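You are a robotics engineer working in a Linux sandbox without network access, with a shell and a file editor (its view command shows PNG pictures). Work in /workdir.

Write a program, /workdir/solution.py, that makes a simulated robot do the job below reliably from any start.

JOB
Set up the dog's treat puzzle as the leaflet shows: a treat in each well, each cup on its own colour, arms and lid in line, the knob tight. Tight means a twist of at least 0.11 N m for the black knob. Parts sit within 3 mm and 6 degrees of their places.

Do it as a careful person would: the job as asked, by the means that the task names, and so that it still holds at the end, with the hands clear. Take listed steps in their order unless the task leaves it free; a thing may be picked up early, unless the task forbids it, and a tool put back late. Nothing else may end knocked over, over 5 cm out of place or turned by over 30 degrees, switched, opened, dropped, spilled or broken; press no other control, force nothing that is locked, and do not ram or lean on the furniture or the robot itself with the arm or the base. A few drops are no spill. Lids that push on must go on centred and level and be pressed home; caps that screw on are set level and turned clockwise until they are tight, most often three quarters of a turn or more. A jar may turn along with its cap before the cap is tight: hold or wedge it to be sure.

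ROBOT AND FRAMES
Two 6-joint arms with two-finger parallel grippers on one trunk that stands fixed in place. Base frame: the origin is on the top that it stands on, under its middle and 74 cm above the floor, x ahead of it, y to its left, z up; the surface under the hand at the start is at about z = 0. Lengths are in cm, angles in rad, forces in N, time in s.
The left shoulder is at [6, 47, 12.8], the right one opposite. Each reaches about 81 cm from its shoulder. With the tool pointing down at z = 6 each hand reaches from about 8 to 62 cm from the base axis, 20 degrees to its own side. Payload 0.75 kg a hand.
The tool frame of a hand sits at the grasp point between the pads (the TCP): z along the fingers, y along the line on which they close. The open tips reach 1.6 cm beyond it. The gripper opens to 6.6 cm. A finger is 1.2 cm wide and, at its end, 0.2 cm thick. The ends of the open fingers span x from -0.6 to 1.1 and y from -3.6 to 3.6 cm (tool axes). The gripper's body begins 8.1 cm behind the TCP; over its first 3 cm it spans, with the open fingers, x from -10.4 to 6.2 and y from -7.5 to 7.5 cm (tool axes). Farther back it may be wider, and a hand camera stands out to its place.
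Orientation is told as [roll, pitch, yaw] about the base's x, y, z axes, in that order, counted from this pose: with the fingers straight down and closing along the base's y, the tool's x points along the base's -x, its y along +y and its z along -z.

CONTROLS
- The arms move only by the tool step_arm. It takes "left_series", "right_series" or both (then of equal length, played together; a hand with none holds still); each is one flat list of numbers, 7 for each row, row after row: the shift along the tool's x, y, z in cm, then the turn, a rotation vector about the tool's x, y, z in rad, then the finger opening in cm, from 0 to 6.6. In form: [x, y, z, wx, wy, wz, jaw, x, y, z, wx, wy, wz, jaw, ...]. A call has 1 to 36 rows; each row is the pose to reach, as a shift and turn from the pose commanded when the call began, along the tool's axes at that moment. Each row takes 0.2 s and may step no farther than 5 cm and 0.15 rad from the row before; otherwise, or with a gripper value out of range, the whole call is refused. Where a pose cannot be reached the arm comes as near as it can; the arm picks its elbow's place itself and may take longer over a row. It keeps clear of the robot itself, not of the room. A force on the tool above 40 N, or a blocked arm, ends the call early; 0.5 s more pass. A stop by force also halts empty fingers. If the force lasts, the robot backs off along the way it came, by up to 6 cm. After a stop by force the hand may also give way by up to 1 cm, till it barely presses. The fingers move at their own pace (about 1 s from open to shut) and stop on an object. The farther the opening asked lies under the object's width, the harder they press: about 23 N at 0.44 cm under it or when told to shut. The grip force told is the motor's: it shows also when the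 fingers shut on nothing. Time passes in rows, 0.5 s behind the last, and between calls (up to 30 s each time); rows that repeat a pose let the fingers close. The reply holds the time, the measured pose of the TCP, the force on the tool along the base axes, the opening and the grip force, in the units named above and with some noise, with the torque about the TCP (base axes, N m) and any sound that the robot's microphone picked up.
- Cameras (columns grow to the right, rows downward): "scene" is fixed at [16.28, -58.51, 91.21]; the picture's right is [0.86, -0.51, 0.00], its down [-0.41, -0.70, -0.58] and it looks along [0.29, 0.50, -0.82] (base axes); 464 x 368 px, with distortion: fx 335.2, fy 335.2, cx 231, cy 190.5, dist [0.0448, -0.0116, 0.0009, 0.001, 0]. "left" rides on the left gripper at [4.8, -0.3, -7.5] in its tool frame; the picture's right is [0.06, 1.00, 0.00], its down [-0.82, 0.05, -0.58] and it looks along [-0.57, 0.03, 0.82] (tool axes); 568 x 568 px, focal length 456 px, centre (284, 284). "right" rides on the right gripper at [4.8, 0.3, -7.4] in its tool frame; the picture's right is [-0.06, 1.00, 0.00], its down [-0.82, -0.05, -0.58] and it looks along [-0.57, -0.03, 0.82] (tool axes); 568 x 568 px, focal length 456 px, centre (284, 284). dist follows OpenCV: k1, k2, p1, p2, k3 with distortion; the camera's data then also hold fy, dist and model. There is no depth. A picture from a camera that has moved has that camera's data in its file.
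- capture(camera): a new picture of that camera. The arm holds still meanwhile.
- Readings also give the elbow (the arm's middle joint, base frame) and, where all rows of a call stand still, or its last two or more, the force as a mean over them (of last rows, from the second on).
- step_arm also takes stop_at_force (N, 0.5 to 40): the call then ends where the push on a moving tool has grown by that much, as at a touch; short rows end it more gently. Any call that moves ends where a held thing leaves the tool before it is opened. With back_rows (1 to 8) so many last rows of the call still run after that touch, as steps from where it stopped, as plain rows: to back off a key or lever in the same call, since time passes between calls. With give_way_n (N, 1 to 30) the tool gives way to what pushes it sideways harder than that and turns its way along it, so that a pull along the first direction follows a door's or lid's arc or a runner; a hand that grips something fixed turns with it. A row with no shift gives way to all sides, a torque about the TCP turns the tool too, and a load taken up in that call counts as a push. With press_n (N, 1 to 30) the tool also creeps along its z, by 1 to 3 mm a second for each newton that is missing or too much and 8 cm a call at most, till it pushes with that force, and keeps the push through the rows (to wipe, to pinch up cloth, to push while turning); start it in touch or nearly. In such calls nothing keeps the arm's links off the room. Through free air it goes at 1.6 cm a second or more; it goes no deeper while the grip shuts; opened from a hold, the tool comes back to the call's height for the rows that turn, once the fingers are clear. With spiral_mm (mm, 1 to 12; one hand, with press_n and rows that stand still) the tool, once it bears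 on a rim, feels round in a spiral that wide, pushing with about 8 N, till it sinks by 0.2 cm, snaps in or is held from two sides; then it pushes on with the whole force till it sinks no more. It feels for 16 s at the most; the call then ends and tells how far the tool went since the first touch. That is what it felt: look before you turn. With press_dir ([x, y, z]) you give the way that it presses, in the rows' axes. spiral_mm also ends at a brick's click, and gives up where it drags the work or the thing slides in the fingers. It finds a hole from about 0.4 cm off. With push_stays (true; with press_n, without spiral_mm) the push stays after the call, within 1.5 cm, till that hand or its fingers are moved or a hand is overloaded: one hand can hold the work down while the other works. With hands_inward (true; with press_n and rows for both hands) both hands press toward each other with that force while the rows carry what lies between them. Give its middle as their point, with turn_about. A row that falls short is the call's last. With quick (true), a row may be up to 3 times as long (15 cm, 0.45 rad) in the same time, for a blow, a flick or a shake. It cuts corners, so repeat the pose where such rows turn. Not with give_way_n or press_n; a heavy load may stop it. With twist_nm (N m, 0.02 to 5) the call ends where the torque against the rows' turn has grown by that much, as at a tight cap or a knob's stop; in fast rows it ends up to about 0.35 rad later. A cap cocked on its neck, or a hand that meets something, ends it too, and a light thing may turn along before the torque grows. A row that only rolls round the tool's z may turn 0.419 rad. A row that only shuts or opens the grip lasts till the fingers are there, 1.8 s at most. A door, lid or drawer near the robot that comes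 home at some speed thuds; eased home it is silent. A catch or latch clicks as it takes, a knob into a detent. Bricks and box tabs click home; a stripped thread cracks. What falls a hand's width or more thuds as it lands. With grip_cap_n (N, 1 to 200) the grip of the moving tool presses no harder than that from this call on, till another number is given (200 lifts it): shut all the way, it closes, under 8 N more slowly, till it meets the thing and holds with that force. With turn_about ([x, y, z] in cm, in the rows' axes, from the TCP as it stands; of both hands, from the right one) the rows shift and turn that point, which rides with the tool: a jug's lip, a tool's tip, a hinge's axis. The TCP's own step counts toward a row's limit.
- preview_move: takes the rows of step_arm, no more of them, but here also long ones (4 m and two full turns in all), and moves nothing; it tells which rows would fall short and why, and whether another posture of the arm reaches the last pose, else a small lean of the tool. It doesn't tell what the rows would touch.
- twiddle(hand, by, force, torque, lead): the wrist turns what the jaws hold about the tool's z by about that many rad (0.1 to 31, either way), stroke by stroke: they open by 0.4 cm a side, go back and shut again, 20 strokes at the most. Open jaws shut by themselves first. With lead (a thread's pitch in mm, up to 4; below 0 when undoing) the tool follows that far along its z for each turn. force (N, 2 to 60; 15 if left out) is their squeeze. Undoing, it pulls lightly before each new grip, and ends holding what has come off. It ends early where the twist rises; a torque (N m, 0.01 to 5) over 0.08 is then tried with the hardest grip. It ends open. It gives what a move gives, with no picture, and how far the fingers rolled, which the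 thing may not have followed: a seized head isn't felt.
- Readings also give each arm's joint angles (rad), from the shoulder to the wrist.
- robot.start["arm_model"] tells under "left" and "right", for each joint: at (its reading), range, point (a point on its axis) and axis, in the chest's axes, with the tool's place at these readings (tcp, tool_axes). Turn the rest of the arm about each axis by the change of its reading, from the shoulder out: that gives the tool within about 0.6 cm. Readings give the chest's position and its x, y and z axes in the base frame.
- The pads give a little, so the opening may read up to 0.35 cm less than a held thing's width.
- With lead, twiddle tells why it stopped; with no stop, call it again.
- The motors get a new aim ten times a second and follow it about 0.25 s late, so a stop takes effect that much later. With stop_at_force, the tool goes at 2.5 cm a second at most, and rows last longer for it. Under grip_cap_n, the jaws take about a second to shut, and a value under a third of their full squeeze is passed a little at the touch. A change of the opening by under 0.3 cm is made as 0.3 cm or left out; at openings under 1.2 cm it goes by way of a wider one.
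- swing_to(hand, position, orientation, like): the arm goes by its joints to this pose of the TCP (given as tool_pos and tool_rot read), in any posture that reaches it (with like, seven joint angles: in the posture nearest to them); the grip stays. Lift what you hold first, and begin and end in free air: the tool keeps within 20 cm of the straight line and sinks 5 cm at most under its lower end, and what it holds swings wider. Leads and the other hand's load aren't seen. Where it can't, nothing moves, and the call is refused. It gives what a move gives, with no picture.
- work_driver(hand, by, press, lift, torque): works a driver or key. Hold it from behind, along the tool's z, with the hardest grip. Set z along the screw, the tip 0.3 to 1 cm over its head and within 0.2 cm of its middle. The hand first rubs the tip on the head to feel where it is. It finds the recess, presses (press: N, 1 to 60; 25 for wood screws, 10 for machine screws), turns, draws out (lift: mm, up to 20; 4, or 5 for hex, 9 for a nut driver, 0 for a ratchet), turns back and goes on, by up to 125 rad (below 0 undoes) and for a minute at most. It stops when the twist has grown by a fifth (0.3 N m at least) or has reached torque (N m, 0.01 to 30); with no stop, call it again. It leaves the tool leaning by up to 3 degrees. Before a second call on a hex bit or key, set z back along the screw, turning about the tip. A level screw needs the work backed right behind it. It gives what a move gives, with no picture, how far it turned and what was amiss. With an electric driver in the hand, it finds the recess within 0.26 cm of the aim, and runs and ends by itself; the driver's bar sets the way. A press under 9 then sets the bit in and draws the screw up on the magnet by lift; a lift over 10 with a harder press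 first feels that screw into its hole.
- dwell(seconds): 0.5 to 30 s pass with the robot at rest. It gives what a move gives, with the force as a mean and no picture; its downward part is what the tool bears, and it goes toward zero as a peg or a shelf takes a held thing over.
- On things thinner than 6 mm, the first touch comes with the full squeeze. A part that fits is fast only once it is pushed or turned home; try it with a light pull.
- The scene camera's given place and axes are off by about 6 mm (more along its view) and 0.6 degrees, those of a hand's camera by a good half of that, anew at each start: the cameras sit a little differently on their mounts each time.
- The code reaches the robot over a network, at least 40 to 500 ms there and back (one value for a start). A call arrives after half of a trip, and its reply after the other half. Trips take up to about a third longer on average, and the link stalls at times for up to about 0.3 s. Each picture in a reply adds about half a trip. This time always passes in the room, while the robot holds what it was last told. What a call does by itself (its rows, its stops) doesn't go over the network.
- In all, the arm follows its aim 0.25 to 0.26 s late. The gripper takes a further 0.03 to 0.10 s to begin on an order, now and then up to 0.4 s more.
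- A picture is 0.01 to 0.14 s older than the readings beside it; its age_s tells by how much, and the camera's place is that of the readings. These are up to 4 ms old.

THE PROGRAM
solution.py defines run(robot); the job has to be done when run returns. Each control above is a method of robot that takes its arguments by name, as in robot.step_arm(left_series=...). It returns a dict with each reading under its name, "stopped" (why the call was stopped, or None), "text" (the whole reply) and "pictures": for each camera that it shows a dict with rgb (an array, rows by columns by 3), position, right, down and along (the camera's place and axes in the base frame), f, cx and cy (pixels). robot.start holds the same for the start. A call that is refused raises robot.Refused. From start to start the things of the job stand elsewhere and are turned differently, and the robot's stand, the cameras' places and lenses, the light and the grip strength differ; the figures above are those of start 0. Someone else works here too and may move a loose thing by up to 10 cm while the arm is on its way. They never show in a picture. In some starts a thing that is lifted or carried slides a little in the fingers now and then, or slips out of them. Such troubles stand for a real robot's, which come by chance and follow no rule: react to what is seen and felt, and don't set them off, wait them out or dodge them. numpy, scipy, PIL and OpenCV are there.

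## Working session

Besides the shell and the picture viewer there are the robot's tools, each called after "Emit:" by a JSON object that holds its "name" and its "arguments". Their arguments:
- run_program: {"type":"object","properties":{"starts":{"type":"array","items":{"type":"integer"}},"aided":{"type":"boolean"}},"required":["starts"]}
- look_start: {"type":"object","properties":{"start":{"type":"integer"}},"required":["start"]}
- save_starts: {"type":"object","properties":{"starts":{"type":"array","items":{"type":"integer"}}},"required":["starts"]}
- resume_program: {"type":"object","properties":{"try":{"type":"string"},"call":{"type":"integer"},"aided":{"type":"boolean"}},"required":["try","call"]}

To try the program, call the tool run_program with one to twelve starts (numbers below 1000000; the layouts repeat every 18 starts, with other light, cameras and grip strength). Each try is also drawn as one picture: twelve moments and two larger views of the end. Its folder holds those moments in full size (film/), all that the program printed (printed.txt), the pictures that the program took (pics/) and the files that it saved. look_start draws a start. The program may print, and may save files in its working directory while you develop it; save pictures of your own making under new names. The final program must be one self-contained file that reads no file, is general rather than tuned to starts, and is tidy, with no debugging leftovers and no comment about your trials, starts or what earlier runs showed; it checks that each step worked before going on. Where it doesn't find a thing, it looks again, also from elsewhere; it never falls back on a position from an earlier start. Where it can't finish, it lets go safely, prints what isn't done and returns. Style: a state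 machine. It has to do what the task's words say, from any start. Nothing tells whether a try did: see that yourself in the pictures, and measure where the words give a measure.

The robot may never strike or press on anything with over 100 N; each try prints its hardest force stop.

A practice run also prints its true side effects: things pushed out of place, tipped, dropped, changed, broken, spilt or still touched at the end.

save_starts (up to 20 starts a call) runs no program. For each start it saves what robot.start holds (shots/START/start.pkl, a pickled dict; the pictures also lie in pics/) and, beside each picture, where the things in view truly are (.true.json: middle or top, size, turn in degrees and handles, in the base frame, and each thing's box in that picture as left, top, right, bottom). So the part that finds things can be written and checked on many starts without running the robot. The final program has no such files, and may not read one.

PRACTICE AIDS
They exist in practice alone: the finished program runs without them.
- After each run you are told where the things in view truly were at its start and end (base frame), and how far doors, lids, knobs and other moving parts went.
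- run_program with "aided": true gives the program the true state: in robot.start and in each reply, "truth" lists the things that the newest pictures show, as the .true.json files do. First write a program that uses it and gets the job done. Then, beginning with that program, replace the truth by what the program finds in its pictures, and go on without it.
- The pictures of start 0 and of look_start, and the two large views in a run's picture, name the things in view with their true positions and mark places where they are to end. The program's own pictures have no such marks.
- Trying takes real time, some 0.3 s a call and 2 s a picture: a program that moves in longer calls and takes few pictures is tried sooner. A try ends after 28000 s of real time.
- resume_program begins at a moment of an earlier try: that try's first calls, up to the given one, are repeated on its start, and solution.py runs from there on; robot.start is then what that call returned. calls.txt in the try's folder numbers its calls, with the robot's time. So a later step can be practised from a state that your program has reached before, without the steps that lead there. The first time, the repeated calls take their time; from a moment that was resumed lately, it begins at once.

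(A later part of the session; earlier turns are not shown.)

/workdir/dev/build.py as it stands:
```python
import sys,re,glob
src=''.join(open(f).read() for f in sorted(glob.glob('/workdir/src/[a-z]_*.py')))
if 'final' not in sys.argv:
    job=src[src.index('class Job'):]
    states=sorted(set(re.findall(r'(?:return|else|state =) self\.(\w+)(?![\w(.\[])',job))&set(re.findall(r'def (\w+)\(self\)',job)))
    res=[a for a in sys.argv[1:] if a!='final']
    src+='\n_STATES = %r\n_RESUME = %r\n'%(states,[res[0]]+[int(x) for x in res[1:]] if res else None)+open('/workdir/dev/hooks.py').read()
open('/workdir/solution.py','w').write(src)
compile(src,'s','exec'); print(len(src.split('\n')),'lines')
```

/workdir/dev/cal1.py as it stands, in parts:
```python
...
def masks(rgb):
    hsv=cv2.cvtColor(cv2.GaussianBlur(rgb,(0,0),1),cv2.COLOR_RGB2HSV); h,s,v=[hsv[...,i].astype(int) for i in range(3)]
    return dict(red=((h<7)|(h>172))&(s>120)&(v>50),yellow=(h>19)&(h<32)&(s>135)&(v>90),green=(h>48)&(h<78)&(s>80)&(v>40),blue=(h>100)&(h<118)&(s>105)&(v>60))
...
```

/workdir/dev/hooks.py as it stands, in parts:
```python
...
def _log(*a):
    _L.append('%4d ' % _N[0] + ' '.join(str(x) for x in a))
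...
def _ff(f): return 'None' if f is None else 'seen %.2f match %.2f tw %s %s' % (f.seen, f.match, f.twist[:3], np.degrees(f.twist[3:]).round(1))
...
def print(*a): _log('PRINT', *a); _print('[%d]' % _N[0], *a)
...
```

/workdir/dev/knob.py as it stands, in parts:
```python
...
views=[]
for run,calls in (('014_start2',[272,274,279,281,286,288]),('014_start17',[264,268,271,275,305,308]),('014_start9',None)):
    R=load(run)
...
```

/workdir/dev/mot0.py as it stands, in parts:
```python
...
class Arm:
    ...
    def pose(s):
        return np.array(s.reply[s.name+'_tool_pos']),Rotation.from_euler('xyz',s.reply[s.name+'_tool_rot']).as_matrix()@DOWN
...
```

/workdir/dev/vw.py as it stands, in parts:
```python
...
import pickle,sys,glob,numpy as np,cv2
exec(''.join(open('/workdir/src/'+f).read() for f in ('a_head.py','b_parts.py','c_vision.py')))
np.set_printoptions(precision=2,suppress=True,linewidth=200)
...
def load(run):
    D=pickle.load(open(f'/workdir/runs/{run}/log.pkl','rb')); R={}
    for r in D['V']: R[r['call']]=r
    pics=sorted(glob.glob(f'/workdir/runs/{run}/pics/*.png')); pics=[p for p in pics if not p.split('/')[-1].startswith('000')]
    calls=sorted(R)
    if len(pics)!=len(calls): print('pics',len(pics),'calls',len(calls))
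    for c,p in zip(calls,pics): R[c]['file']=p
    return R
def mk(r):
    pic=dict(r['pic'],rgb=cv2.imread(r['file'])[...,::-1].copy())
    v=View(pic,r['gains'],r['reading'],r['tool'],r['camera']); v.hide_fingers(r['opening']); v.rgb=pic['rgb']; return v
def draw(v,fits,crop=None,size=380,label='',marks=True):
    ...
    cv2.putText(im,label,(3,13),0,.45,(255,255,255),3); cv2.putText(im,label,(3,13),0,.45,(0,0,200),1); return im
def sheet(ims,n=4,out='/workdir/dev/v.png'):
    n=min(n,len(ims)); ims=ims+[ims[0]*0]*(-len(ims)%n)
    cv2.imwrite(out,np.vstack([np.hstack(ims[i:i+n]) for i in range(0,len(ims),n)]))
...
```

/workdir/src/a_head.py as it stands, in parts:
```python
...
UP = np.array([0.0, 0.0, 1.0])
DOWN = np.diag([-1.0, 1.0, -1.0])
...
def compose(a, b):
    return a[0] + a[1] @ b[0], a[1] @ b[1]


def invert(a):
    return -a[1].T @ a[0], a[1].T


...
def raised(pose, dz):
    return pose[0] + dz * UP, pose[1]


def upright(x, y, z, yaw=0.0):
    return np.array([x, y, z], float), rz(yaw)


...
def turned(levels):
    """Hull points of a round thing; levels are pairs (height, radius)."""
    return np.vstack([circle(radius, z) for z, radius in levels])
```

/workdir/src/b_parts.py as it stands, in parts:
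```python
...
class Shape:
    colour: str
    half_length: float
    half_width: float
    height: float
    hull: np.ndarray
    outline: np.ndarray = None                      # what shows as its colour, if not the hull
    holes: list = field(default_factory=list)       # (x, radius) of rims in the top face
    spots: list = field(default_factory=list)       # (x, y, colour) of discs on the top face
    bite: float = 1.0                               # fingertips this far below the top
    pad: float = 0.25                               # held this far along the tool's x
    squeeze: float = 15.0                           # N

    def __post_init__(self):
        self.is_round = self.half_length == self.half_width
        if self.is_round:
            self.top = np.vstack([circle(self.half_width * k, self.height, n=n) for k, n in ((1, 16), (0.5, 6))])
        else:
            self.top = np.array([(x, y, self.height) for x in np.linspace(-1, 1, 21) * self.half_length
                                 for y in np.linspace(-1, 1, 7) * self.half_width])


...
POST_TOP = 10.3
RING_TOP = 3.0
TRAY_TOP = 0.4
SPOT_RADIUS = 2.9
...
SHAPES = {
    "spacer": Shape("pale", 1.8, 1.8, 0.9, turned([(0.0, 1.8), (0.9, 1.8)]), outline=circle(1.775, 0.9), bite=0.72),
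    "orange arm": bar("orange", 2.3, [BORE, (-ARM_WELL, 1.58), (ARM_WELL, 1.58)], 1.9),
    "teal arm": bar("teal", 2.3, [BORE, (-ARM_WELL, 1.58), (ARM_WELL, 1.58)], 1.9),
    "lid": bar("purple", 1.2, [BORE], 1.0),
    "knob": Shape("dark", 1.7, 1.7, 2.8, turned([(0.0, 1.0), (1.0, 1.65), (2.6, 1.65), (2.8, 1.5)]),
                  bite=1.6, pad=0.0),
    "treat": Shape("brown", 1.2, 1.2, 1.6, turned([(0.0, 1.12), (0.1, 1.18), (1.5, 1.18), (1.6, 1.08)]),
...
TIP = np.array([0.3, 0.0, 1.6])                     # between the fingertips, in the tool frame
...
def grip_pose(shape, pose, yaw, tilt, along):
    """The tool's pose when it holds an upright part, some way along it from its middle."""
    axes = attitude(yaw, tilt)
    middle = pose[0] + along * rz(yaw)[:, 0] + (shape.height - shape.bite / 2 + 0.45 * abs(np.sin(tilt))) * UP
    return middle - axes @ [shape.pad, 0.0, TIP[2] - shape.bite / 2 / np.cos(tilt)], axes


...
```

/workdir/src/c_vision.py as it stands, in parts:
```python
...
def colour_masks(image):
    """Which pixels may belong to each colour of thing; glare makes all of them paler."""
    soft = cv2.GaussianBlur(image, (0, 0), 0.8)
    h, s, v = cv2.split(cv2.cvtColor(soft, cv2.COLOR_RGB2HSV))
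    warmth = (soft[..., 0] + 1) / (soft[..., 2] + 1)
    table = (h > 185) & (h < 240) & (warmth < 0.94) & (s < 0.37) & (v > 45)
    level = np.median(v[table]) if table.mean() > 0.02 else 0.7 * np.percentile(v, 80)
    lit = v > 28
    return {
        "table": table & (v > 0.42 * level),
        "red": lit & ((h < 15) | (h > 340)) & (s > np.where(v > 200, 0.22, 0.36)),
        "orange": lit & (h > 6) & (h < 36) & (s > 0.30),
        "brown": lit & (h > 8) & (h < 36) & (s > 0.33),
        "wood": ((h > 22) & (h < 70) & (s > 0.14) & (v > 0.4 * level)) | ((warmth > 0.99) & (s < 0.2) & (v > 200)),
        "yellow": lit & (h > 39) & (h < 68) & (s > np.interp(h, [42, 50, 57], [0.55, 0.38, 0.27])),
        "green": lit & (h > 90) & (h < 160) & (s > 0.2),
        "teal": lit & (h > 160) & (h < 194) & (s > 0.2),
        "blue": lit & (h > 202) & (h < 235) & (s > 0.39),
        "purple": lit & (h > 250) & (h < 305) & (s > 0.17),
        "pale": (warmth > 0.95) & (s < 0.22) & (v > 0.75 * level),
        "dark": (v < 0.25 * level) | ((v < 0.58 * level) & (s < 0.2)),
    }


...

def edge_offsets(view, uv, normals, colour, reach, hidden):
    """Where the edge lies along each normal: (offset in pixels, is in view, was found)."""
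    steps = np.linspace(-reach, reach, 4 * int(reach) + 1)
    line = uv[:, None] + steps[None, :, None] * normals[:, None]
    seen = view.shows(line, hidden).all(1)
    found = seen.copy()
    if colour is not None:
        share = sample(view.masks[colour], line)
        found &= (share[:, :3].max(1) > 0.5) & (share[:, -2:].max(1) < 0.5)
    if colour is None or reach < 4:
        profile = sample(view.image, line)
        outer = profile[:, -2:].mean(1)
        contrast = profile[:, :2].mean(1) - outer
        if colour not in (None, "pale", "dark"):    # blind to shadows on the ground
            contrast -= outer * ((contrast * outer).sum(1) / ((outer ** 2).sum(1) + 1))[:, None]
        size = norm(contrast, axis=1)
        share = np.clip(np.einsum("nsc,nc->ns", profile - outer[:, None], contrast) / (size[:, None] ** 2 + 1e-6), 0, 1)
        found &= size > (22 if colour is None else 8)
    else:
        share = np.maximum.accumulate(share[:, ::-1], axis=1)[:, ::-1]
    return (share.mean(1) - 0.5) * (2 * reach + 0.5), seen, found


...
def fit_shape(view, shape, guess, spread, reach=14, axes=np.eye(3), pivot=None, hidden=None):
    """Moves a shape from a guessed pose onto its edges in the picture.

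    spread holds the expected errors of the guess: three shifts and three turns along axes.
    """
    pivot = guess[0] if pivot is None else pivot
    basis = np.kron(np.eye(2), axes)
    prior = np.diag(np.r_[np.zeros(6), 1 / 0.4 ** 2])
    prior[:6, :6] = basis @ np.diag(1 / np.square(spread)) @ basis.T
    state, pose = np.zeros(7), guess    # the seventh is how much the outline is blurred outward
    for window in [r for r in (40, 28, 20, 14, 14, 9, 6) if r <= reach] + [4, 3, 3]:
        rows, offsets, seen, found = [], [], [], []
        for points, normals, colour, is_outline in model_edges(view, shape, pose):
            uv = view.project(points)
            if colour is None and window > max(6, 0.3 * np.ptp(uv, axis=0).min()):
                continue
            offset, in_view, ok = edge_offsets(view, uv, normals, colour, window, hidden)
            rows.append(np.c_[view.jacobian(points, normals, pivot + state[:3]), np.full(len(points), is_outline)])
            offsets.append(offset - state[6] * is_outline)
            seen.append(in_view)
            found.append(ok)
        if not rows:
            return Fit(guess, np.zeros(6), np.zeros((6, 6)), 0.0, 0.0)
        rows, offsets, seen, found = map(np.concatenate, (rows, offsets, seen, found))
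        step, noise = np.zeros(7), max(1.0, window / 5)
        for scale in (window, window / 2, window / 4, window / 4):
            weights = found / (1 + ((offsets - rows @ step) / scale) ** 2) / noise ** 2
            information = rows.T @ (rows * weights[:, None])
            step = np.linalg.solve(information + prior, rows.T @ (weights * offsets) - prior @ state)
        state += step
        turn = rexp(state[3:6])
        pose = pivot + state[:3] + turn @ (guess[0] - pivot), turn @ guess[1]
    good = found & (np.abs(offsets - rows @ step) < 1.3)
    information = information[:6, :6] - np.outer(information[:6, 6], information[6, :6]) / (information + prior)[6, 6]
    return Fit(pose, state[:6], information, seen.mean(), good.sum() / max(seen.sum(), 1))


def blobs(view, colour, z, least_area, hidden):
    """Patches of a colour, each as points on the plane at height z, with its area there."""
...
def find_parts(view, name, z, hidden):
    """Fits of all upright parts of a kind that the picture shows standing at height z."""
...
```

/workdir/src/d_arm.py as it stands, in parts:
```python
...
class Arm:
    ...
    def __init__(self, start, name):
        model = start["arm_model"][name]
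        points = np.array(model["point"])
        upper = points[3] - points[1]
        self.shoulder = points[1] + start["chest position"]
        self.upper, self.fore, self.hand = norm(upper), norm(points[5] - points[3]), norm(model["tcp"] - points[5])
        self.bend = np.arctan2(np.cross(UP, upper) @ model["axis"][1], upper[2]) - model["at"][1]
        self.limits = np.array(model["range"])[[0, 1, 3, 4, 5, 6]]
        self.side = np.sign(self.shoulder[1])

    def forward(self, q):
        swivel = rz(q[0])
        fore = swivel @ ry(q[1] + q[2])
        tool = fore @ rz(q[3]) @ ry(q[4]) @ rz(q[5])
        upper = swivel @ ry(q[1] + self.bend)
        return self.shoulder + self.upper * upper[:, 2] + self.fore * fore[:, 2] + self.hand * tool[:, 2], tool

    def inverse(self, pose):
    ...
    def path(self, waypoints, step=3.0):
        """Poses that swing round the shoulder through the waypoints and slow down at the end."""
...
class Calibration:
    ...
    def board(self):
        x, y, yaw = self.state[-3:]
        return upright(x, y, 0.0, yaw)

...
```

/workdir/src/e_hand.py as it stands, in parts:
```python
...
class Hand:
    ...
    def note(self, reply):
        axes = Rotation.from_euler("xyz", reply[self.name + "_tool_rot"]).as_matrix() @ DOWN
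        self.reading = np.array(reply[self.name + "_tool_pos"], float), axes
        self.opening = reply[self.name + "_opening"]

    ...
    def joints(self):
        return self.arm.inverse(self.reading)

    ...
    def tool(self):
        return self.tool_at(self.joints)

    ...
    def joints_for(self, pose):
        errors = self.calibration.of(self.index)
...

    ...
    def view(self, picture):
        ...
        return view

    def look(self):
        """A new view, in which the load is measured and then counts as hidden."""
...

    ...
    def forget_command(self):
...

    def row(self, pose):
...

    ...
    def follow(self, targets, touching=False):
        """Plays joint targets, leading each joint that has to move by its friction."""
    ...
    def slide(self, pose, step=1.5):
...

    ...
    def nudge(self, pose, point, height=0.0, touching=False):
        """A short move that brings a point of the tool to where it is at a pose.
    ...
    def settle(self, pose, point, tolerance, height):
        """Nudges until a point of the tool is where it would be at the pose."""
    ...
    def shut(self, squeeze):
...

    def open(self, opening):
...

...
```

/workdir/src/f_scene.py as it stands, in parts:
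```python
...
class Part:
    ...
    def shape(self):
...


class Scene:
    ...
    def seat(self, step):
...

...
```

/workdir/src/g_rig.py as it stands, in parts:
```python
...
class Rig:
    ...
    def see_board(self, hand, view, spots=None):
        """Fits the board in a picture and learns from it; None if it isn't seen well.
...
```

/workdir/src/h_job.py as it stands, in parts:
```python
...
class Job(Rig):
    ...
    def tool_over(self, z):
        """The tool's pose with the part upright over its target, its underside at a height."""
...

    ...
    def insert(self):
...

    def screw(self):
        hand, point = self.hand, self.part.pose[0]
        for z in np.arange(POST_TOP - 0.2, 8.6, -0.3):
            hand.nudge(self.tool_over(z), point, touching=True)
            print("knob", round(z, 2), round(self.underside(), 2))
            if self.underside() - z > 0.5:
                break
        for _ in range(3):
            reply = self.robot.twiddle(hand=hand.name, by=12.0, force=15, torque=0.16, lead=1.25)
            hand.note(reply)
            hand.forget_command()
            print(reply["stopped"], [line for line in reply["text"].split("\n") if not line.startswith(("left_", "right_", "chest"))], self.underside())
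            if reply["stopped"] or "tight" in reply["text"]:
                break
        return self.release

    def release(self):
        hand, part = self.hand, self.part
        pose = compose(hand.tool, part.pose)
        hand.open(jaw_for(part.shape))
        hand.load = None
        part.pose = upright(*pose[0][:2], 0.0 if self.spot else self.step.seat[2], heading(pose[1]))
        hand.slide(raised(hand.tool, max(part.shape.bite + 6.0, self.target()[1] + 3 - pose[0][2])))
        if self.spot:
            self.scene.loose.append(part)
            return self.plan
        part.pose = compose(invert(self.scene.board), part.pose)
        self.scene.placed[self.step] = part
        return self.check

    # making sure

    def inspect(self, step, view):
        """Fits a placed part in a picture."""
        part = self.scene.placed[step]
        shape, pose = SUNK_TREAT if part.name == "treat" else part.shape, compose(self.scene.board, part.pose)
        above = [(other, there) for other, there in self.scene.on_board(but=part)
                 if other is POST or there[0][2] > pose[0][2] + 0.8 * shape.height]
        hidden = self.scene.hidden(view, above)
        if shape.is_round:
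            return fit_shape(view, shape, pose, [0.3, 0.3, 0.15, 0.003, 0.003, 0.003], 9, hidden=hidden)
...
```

```bash
cd /workdir && mkdir -p old && cp -r src old/src_v2 && python3 - <<'E'
import re
def sub(f,a,b,n=1):
    s=open('src/'+f).read(); assert s.count(a)>=1,(f,a); open('src/'+f,'w').write(s.replace(a,b) if n==0 else s.replace(a,b,n))
sub('b_parts.py','''    squeeze: float = 15.0                           # N
''','''    squeeze: float = 15.0                           # N
    roughness: float = 0.0                          # how far flutes stray from the hull
''')
sub('b_parts.py','''turned([(0.0, 1.0), (1.0, 1.65), (2.6, 1.65), (2.8, 1.5)]),
                  bite=1.6, pad=0.0),''','''turned([(0.0, 1.1), (1.5, 1.68), (2.6, 1.68), (2.8, 1.57)]),
                  bite=1.6, pad=0.0, roughness=0.08),''')
sub('b_parts.py','''RING_TOP = 3.0
''','''THREAD_START = 9.85                                 # the knob's underside before it is turned
RING_TOP = 3.0
''')
sub('c_vision.py','def edge_offsets(view, uv, normals, colour, reach, hidden):','def edge_offsets(view, uv, normals, colour, reach, is_fine, hidden):')
sub('c_vision.py','if colour is None or reach < 4:','if colour is None or is_fine:')
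sub('c_vision.py','''    for window in [r for r in (40, 28, 20, 14, 14, 9, 6) if r <= reach] + [4, 3, 3]:
        rows, offsets, seen, found = [], [], [], []
''','''    rough = round(shape.roughness * view.focal / norm(guess[0] + shape.height * UP - view.camera[0]))
    for window in [r for r in (40, 28, 20, 14, 14, 9, 6) if r <= reach] + [4, 3, 3]:
        is_fine, window = window < 4, window + rough
        rows, offsets, seen, found = [], [], [], []
''')
sub('c_vision.py','edge_offsets(view, uv, normals, colour, window, hidden)','edge_offsets(view, uv, normals, colour, window, is_fine, hidden)')
sub('c_vision.py','scale) ** 2) / noise ** 2','(scale + rough)) ** 2) / noise ** 2')
sub('c_vision.py','step, noise = np.zeros(7), max(1.0, window / 5)','step, noise = np.zeros(7), max(1.0, window / 5, rough)')
sub('c_vision.py','(np.abs(offsets - rows @ step) < 1.3)','(np.abs(offsets - rows @ step) < 1.3 + rough)')
E
python3 - <<'E'
import sys; sys.argv=['x']; sys.path.insert(0,'/workdir/dev')
from vw import *
for run,calls in (('014_start2',[7,9,272,274,279,281,286,288]),('014_start17',[264,268,271,275,305,308]),('014_start9',[314,316])):
    R=load(run)
    for c in calls:
        v=mk(R[c]); print(run,c,[(f.pose[0],round(f.match,2),round(f.seen,2)) for f in find_parts(v,'knob',0,v.hidden)])
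R=load('014_start2')
for c in (295,299,301,310,312):
    r=R[c]; v=mk(r); shape=SHAPES['knob']
    f=fit_shape(v,replace(shape,colour=None),compose(v.tool,(np.array([.08,0,2.63]),DOWN)),[.3,.05,.08,.003,.003,.003],14,v.tool[1])
    print(c,compose(invert(v.tool),f.pose)[0],f.match,f.seen)
import pickle
print(pickle.load(open('/workdir/shots/0/start.pkl','rb'))['arm_model']['left']['range'])
E
grep -n "PRINT" runs/014_start9/log.txt | cut -c1-120 | head -30
```

```text
014_start2 7 [(array([47.37, 44.11,  0.03]), np.float64(0.9), np.float64(1.0))]
014_start2 9 [(array([47.64, 43.89, -0.01]), np.float64(0.95), np.float64(1.0))]
014_start2 272 [(array([47.67, 43.78, -0.1 ]), np.float64(0.9), np.float64(1.0))]
014_start2 274 [(array([47.62, 43.75, -0.16]), np.float64(0.95), np.float64(1.0))]
014_start2 279 [(array([47.64, 43.79, -0.09]), np.float64(0.9), np.float64(1.0))]
014_start2 281 [(array([47.63, 43.77, -0.16]), np.float64(0.97), np.float64(1.0))]
014_start2 286 [(array([47.65, 43.8 , -0.09]), np.float64(0.92), np.float64(1.0))]
014_start2 288 [(array([47.63, 43.76, -0.17]), np.float64(0.93), np.float64(1.0))]
014_start17 264 [(array([33.66, 46.2 , -0.12]), np.float64(0.92), np.float64(1.0))]
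014_start17 268 [(array([33.62, 46.31, -0.04]), np.float64(0.85), np.float64(1.0))]
014_start17 271 [(array([33.64, 46.19, -0.11]), np.float64(0.92), np.float64(1.0))]
014_start17 275 [(array([33.61, 46.31, -0.01]), np.float64(0.88), np.float64(1.0))]
014_start17 305 [(array([33.69, 46.36, -0.01]), np.float64(0.7), np.float64(1.0))]
014_start17 308 [(array([33.64, 46.21, -0.1 ]), np.float64(0.93), np.float64(1.0))]
014_start9 314 [(array([46.9 , 26.72,  0.  ]), np.float64(0.91), np.float64(0.58))]
014_start9 316 [(array([47.  , 26.66, -0.12]), np.float64(0.9), np.float64(1.0))]
295 [0.08 0.01 2.77] 1.0 0.5833333333333334
299 [0.08 0.01 2.78] 1.0 0.5833333333333334
301 [0.09 0.01 2.77] 1.0 0.5833333333333334
310 [ 0.07 -0.    2.77] 1.0 0.5833333333333334
312 [0.09 0.   2.76] 1.0 0.5833333333333334
[[-3.05433, 3.05433], [-1.81514, 1.22173], [0.0, 0.0], [0.03491, 3.10669], [-3.05433, 3.05433], [-1.8326, 2.19911], [-3.05433, 3.05433]]
410: 329 PRINT knob 10.1 9.96
412: 330 PRINT knob 9.8 9.87
414: 331 PRINT knob 9.5 9.85
416: 332 PRINT knob 9.2 9.86
418: 333 PRINT the grip shut on nothing ['time: 591.7', 'fingers rolled: 2.635', 'strokes: 4', 'stopped: the grip shut o
711: 506 PRINT the green cup isn't where it was
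717: 515 PRINT the green cup isn't where it was
723: 524 PRINT the green cup isn't where it was
729: 533 PRINT the green cup isn't where it was
735: 542 PRINT the green cup isn't where it was
741: 551 PRINT the green cup isn't where it was
747: 560 PRINT the green cup isn't where it was
753: 569 PRINT the green cup isn't where it was
759: 578 PRINT the green cup isn't where it was
761: 578 PRINT Not done: too many setbacks
```

```bash
cd /workdir && sed -i 's/(1.5, 1.68), (2.6, 1.68), (2.8, 1.57)/(1.5, 1.65), (2.6, 1.65), (2.8, 1.55)/' src/b_parts.py && grep -n "isn't where" runs/014_start2/log.txt runs/014_start17/log.txt | grep -v knob; python3 - <<'E'
import sys,re; sys.argv=['x']; sys.path.insert(0,'/workdir/dev')
from vw import *
ims=[]
for run,name in (('014_start9','green cup'),('014_start2','green cup'),('014_start17','spacer')):
    c=[int(l.split()[0]) for l in open(f'/workdir/runs/{run}/log.txt') if name+" isn't where" in l][0]
    r=load(run)[c]; print(run,c,[(f[0],f[1][0],f[2],f[3]) for f in r['fits']]); ims.append(draw(mk(r),r['fits'],label=run+' %d'%c))
sheet(ims)
E
```

```text
runs/014_start2/log.txt:781: 577 PRINT the green cup isn't where it was
runs/014_start17/log.txt:31:  49 PRINT the spacer isn't where it was
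014_start9 506 [('green cup', array([ 65.64, -26.66,  -0.16]), np.float64(0.9615384615384616), np.float64(0.43333333333333335))]
014_start2 577 []
014_start17 49 []
```

View /workdir/dev/v.png

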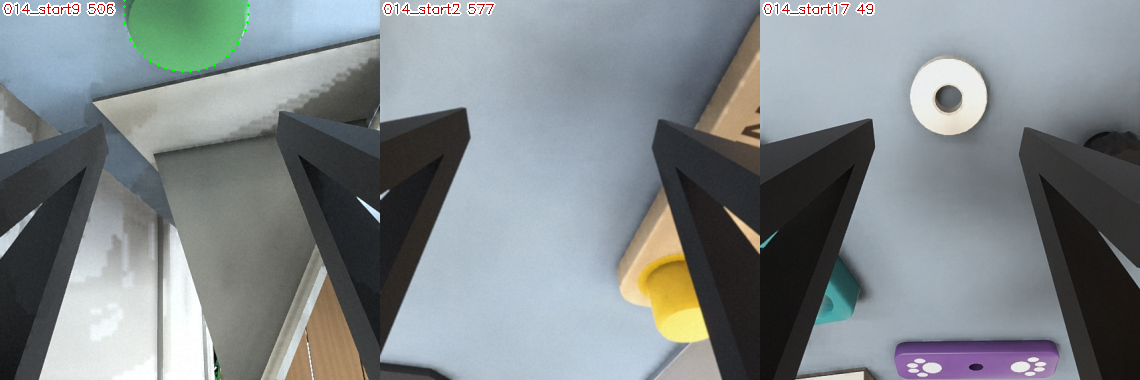

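```bash
cd /workdir && python3 - <<'E'
import sys,re; sys.argv=['x']; sys.path.insert(0,'/workdir/dev')
from vw import *
R=load('014_start17'); r=R[49]; v=mk(r)
print(r['gains'], v.image[140,260], v.image[120,290], v.image[60,300], v.image[300,280])
for rim,area in blobs(v,'pale',0.9,1,v.hidden): print(area, rim.mean(0))
print([(f.pose[0],f.match) for f in find_parts(v,'spacer',0,v.hidden)])
sheet([cv2.resize(np.uint8(v.masks[k]*255),(380,380))[...,None].repeat(3,2) for k in ('pale','table','wood')])
E
sed -n 20,45p runs/014_start17/log.txt | cut -c1-330
```

```text
[0.94 1.01 1.05] [196.4  200.21 188.7 ] [223.65 239.63 239.63] [155.99 179.09 195.02] [121.22 138.84 150.75]
2.175816377701267 [29.33 38.78]
[]
  38   board left OK seen 0.52 match 1.00 tw [-0.08 -0.05  0.06] [ 0.1  0.2 -0.1] slack 0.010 strain 1 [20.59 -1.68] 77.1
  40   board left OK seen 0.56 match 0.87 tw [ 0.05 -0.22 -0.01] [ 0.1 -0.   0. ] slack 0.012 strain 3 [20.61 -1.74] 77.1
  42   board left OK seen 0.42 match 1.00 tw [ 0.1  -0.14  0.08] [ 0.1  0.2 -0.1] slack 0.009 strain 4 [20.66 -1.85] 77.1
  44   board left OK seen 0.63 match 1.00 tw [0.07 0.09 0.05] [-0.   0.1  0. ] slack 0.012 strain 2 [20.7 -1.8] 77.0
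  46   board left OK seen 0.76 match 0.98 tw [ 0.01 -0.01  0.02] [0.  0.1 0.1] slack 0.009 strain 1 [20.7 -1.8] 77.1
  46 TAKE_STOCK  
  46   stock [('green cup', [29.2, -38.6, -0.1]), ('spacer', [28.8, 39.0, 0.0]), ('red cup', [20.0, -24.4, -0.0]), ('knob', [33.9, 46.3, -0.0]), ('treat', [42.1, -42.2, 0.4]), ('treat', [42.0, -36.5, 0.4]), ('treat', [41.4, -31.4, 0.4]), ('teal arm', [34.7, 26.0, 0.1]), ('treat', [41.3, -26.1, 0.4]), ('treat', [48.0, -41.9, 0.4]
  46 NEXT_STEP  
  46 LOCATE spacer on the post 
  46 PLAN  
  46 APPROACH  left yaw -0.34 tilt 0.00 along 0.0 cost 0.00 spot None
  49 PRINT the spacer isn't where it was
  49 RECOVER  
  50   jaw (4.9,) 4.9 calls 1 tips 5.44
  51 LOCATE spacer on the post 
  53 PLAN  
  53 APPROACH  left yaw -0.34 tilt 0.00 along 0.0 cost 0.00 spot None
  56 GRASP  
  57     nudge z 2.05 miss [-0.04 -0.01 -0.07] ang 0.4 
  59     nudge z 1.24 miss [-0.06 -0.05 -0.  ] ang 0.3 
  59   settle n=1 [-0.06 -0.05 -0.  ] bias [ 1. -5.  1. -5.  1. -1.]
  60     nudge z 0.02 miss [-0.06 -0.04  0.03] ang 0.3 
  60   settle n=1 [-0.06 -0.04  0.03] bias [ 1. -5.  1. -6.  3.  1.]
  61   jaw (15.0,) 3.43 calls 1 tips -0.17
  63   load seen 0.67 match 0.97 d [-0.07  0.01  0.15] [-0.  0.  0.] at [0.12 0.01 1.74] open 3.43
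  63 CARRY  
```

```bash
cd /workdir && python3 - <<'E'
def sub(f,a,b,n=1):
    s=open('src/'+f).read(); assert s.count(a)>=1,(f,a); open('src/'+f,'w').write(s.replace(a,b,n))
sub('c_vision.py','"pale": (warmth > 0.95) &','"pale": (warmth > np.where(v > 225, 0.915, 0.95)) &')
s=open('src/h_job.py').read()
a=s.index('    def screw(self):'); b=s.index('    def release(self):')
s=s[:a]+'''    def screw(self):
        hand, point = self.hand, self.part.pose[0]
        def tell(tag, reply):
            tr = [(t["name"][:6], t["centre"], t["yaw"]) for t in (_T.get("last") or []) if any(k in t["name"] for k in ("knob", "lid", "board", "arm"))]
            _log(tag, "q6 %.3f" % hand.joints[5], "lag", (hand.arm.inverse(hand.command) - hand.joints) * 1000, "tcp", hand.tool[0], "F", reply and reply[hand.name + "_contact_force"], "M", reply and reply[hand.name + "_moment"], reply and reply["stopped"], tr if reply is None else "")
        for z in (POST_TOP - 0.3, THREAD_START - 0.15):
            hand.nudge(self.tool_over(z), point, touching=True)
        for stroke in range(10):
            stop = None
            while hand.joints[5] < 2.85 and not stop:
                aim = hand.arm.inverse(hand.command)
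                by = min(1.6, 2.92 - aim[5])
                rows = [hand.arm.forward(aim + a * np.eye(6)[5]) for a in np.linspace(0, by, int(by / 0.2) + 2)[1:]]
                reply = self.robot.step_arm(**{hand.name + "_series": [v for p in rows for v in hand.row(p)]}, twist_nm=0.16)
                hand.note(reply)
                hand.command = rows[-1]
                stop = reply["stopped"]
                tell("  roll", reply)
            if stop:
                tell("  dwell", self.robot.dwell(seconds=1.0))
                hand.forget_command()
            hand.open(4.7)
            hand.load = None
            tell("  opened", self.robot.dwell(seconds=0.5))
            view = hand.look()
            tell("TRUTH", None)
            if stop:
                hand.slide(raised(hand.tool, 5))
                hand.look()
                tell("TRUTH", None)
                return None
            azimuth = hand.arm.azimuth(self.scene.board[0])
            pose = lambda: grip_pose(self.part.shape, self.scene.seat(self.step), azimuth + 2.85, 0.0, 0.0)
            q = hand.joints_for(pose())
            path = list(np.linspace(hand.joints, q, 46)[1:])
            hand.follow(path[:22]); hand.follow(path[22:44]); hand.follow(path[44:])
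            view = hand.look()
            self.see_board(hand, view)
            fit = fit_shape(view, self.part.shape, compose(self.scene.board, upright(0, 0, 9.7 - 0.1 * stroke)), [0.3, 0.3, 0.4, 0.003, 0.003, 0.003], 14)
            _log("  knob", _ff(fit), compose(invert(self.scene.board), fit.pose)[0])
            hand.settle(pose(), TIP * [0, 0, 0.5], 0.1, 0.3)
            hand.shut(15.0)
            tell("  shut", self.robot.dwell(seconds=0.5))

'''+s[b:]
open('src/h_job.py','w').write(s)
E
python3 dev/build.py 014_start2 314; sed -n 312,318p runs/014_start2/calls.txt | cut -c1-150
```

```text
1710 lines
312 514.3 s capture
313 516.0 s step_arm
314 517.4 s step_arm
315 518.7 s step_arm
316 519.7 s step_arm
317 521.0 s step_arm
318 522.2 s step_arm
```

Emit:
{"name": "resume_program", "arguments": {"try": "014_start2", "call": 314, "aided": true}}

```text
start 2: the program crashed; ended at 838 s after 151 calls; force stops 0; side effects: none; picture: runs/015_start2/film.png
truly, at the start (base frame, cm): puzzle board middle [35.0, 0.0, 5.2], turned -90.0 degrees; yellow puzzle cup middle [13.1, -9.9, 1.9], turned -77.0 degrees; blue puzzle cup middle [20.2, -17.9, 1.9], turned 120.0 degrees; green puzzle cup middle [30.2, -21.0, 1.9], turned 87.0 degrees; white spacer middle [50.2, 32.7, 0.5], turned -5.0 degrees; orange puzzle arm middle [42.5, 26.6, 1.2], turned -85.0 degrees; teal puzzle arm middle [25.9, 25.2, 1.2], turned 162.0 degrees; purple puzzle lid middle [20.7, 44.0, 0.6], turned 54.0 degrees; round dog treat middle [40.5, -24.6, 1.2], turned -90.0 degrees; round dog treat middle [40.2, -29.8, 1.2], turned -90.0 degrees; round dog treat middle [40.2, -34.9, 1.2], turned -90.0 degrees; round dog treat middle [40.0, -40.5, 1.2], turned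 -90.0 degrees; round dog treat middle [46.0, -24.1, 1.2], turned -90.0 degrees; round dog treat middle [45.5, -29.9, 1.2], turned -90.0 degrees; round dog treat middle [46.0, -35.2, 1.2], turned -90.0 degrees; round dog treat middle [45.9, -40.8, 1.2], turned -90.0 degrees
truly, at the end (base frame, cm): puzzle board middle [34.1, 5.5, 5.2], turned -93.0 degrees; red puzzle cup middle [24.0, -53.9, 1.9], turned 122.0 degrees; yellow puzzle cup middle [13.1, -9.9, 1.9], turned -77.0 degrees; blue puzzle cup middle [20.2, -17.9, 1.9], turned 120.0 degrees; green puzzle cup middle [30.2, -21.0, 1.9], turned 87.0 degrees; orange puzzle arm middle [34.1, 5.4, 4.4], turned -93.0 degrees; teal puzzle arm middle [34.1, 5.4, 6.7], turned 86.0 degrees; purple puzzle lid middle [34.1, 5.4, 8.4], turned 86.0 degrees; round dog treat middle [40.5, -24.6, 1.2], turned -90.0 degrees; round dog treat middle [46.0, -24.1, 1.2], turned -90.0 degrees; round dog treat middle [45.5, -29.9, 1.2], turned -90.0 degrees; round dog treat middle [46.0, -35.2, 1.2], turned -90.0 degrees; black knob middle [34.1, 5.5, 10.5], turned -35.0 degrees; leaflet middle [62.9, 0.0, 13.3], turned -90.0 degrees; steel treat tray middle [43.0, -32.5, 0.5], turned -90.0 degrees; dog treat tin middle [65.0, -54.0, 6.5], turned -115.0 degrees
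Traceback (most recent call last):
  File "solution.py", line 1708, in run
    open('log.txt', 'w').write('\n'.join(_L) + '\n'); _pk.dump(dict(V=_V, S=_S), open('log.pkl', 'wb'))
                                                      ~~~~~~~~^^^^^^^^^^^^^^^^^^^^^^^^^^^^^^^^^^^^^^^^^
_pickle.PicklingError: Can't pickle <class '<run_path>.Job'>: import of module '<run_path>' failed
```

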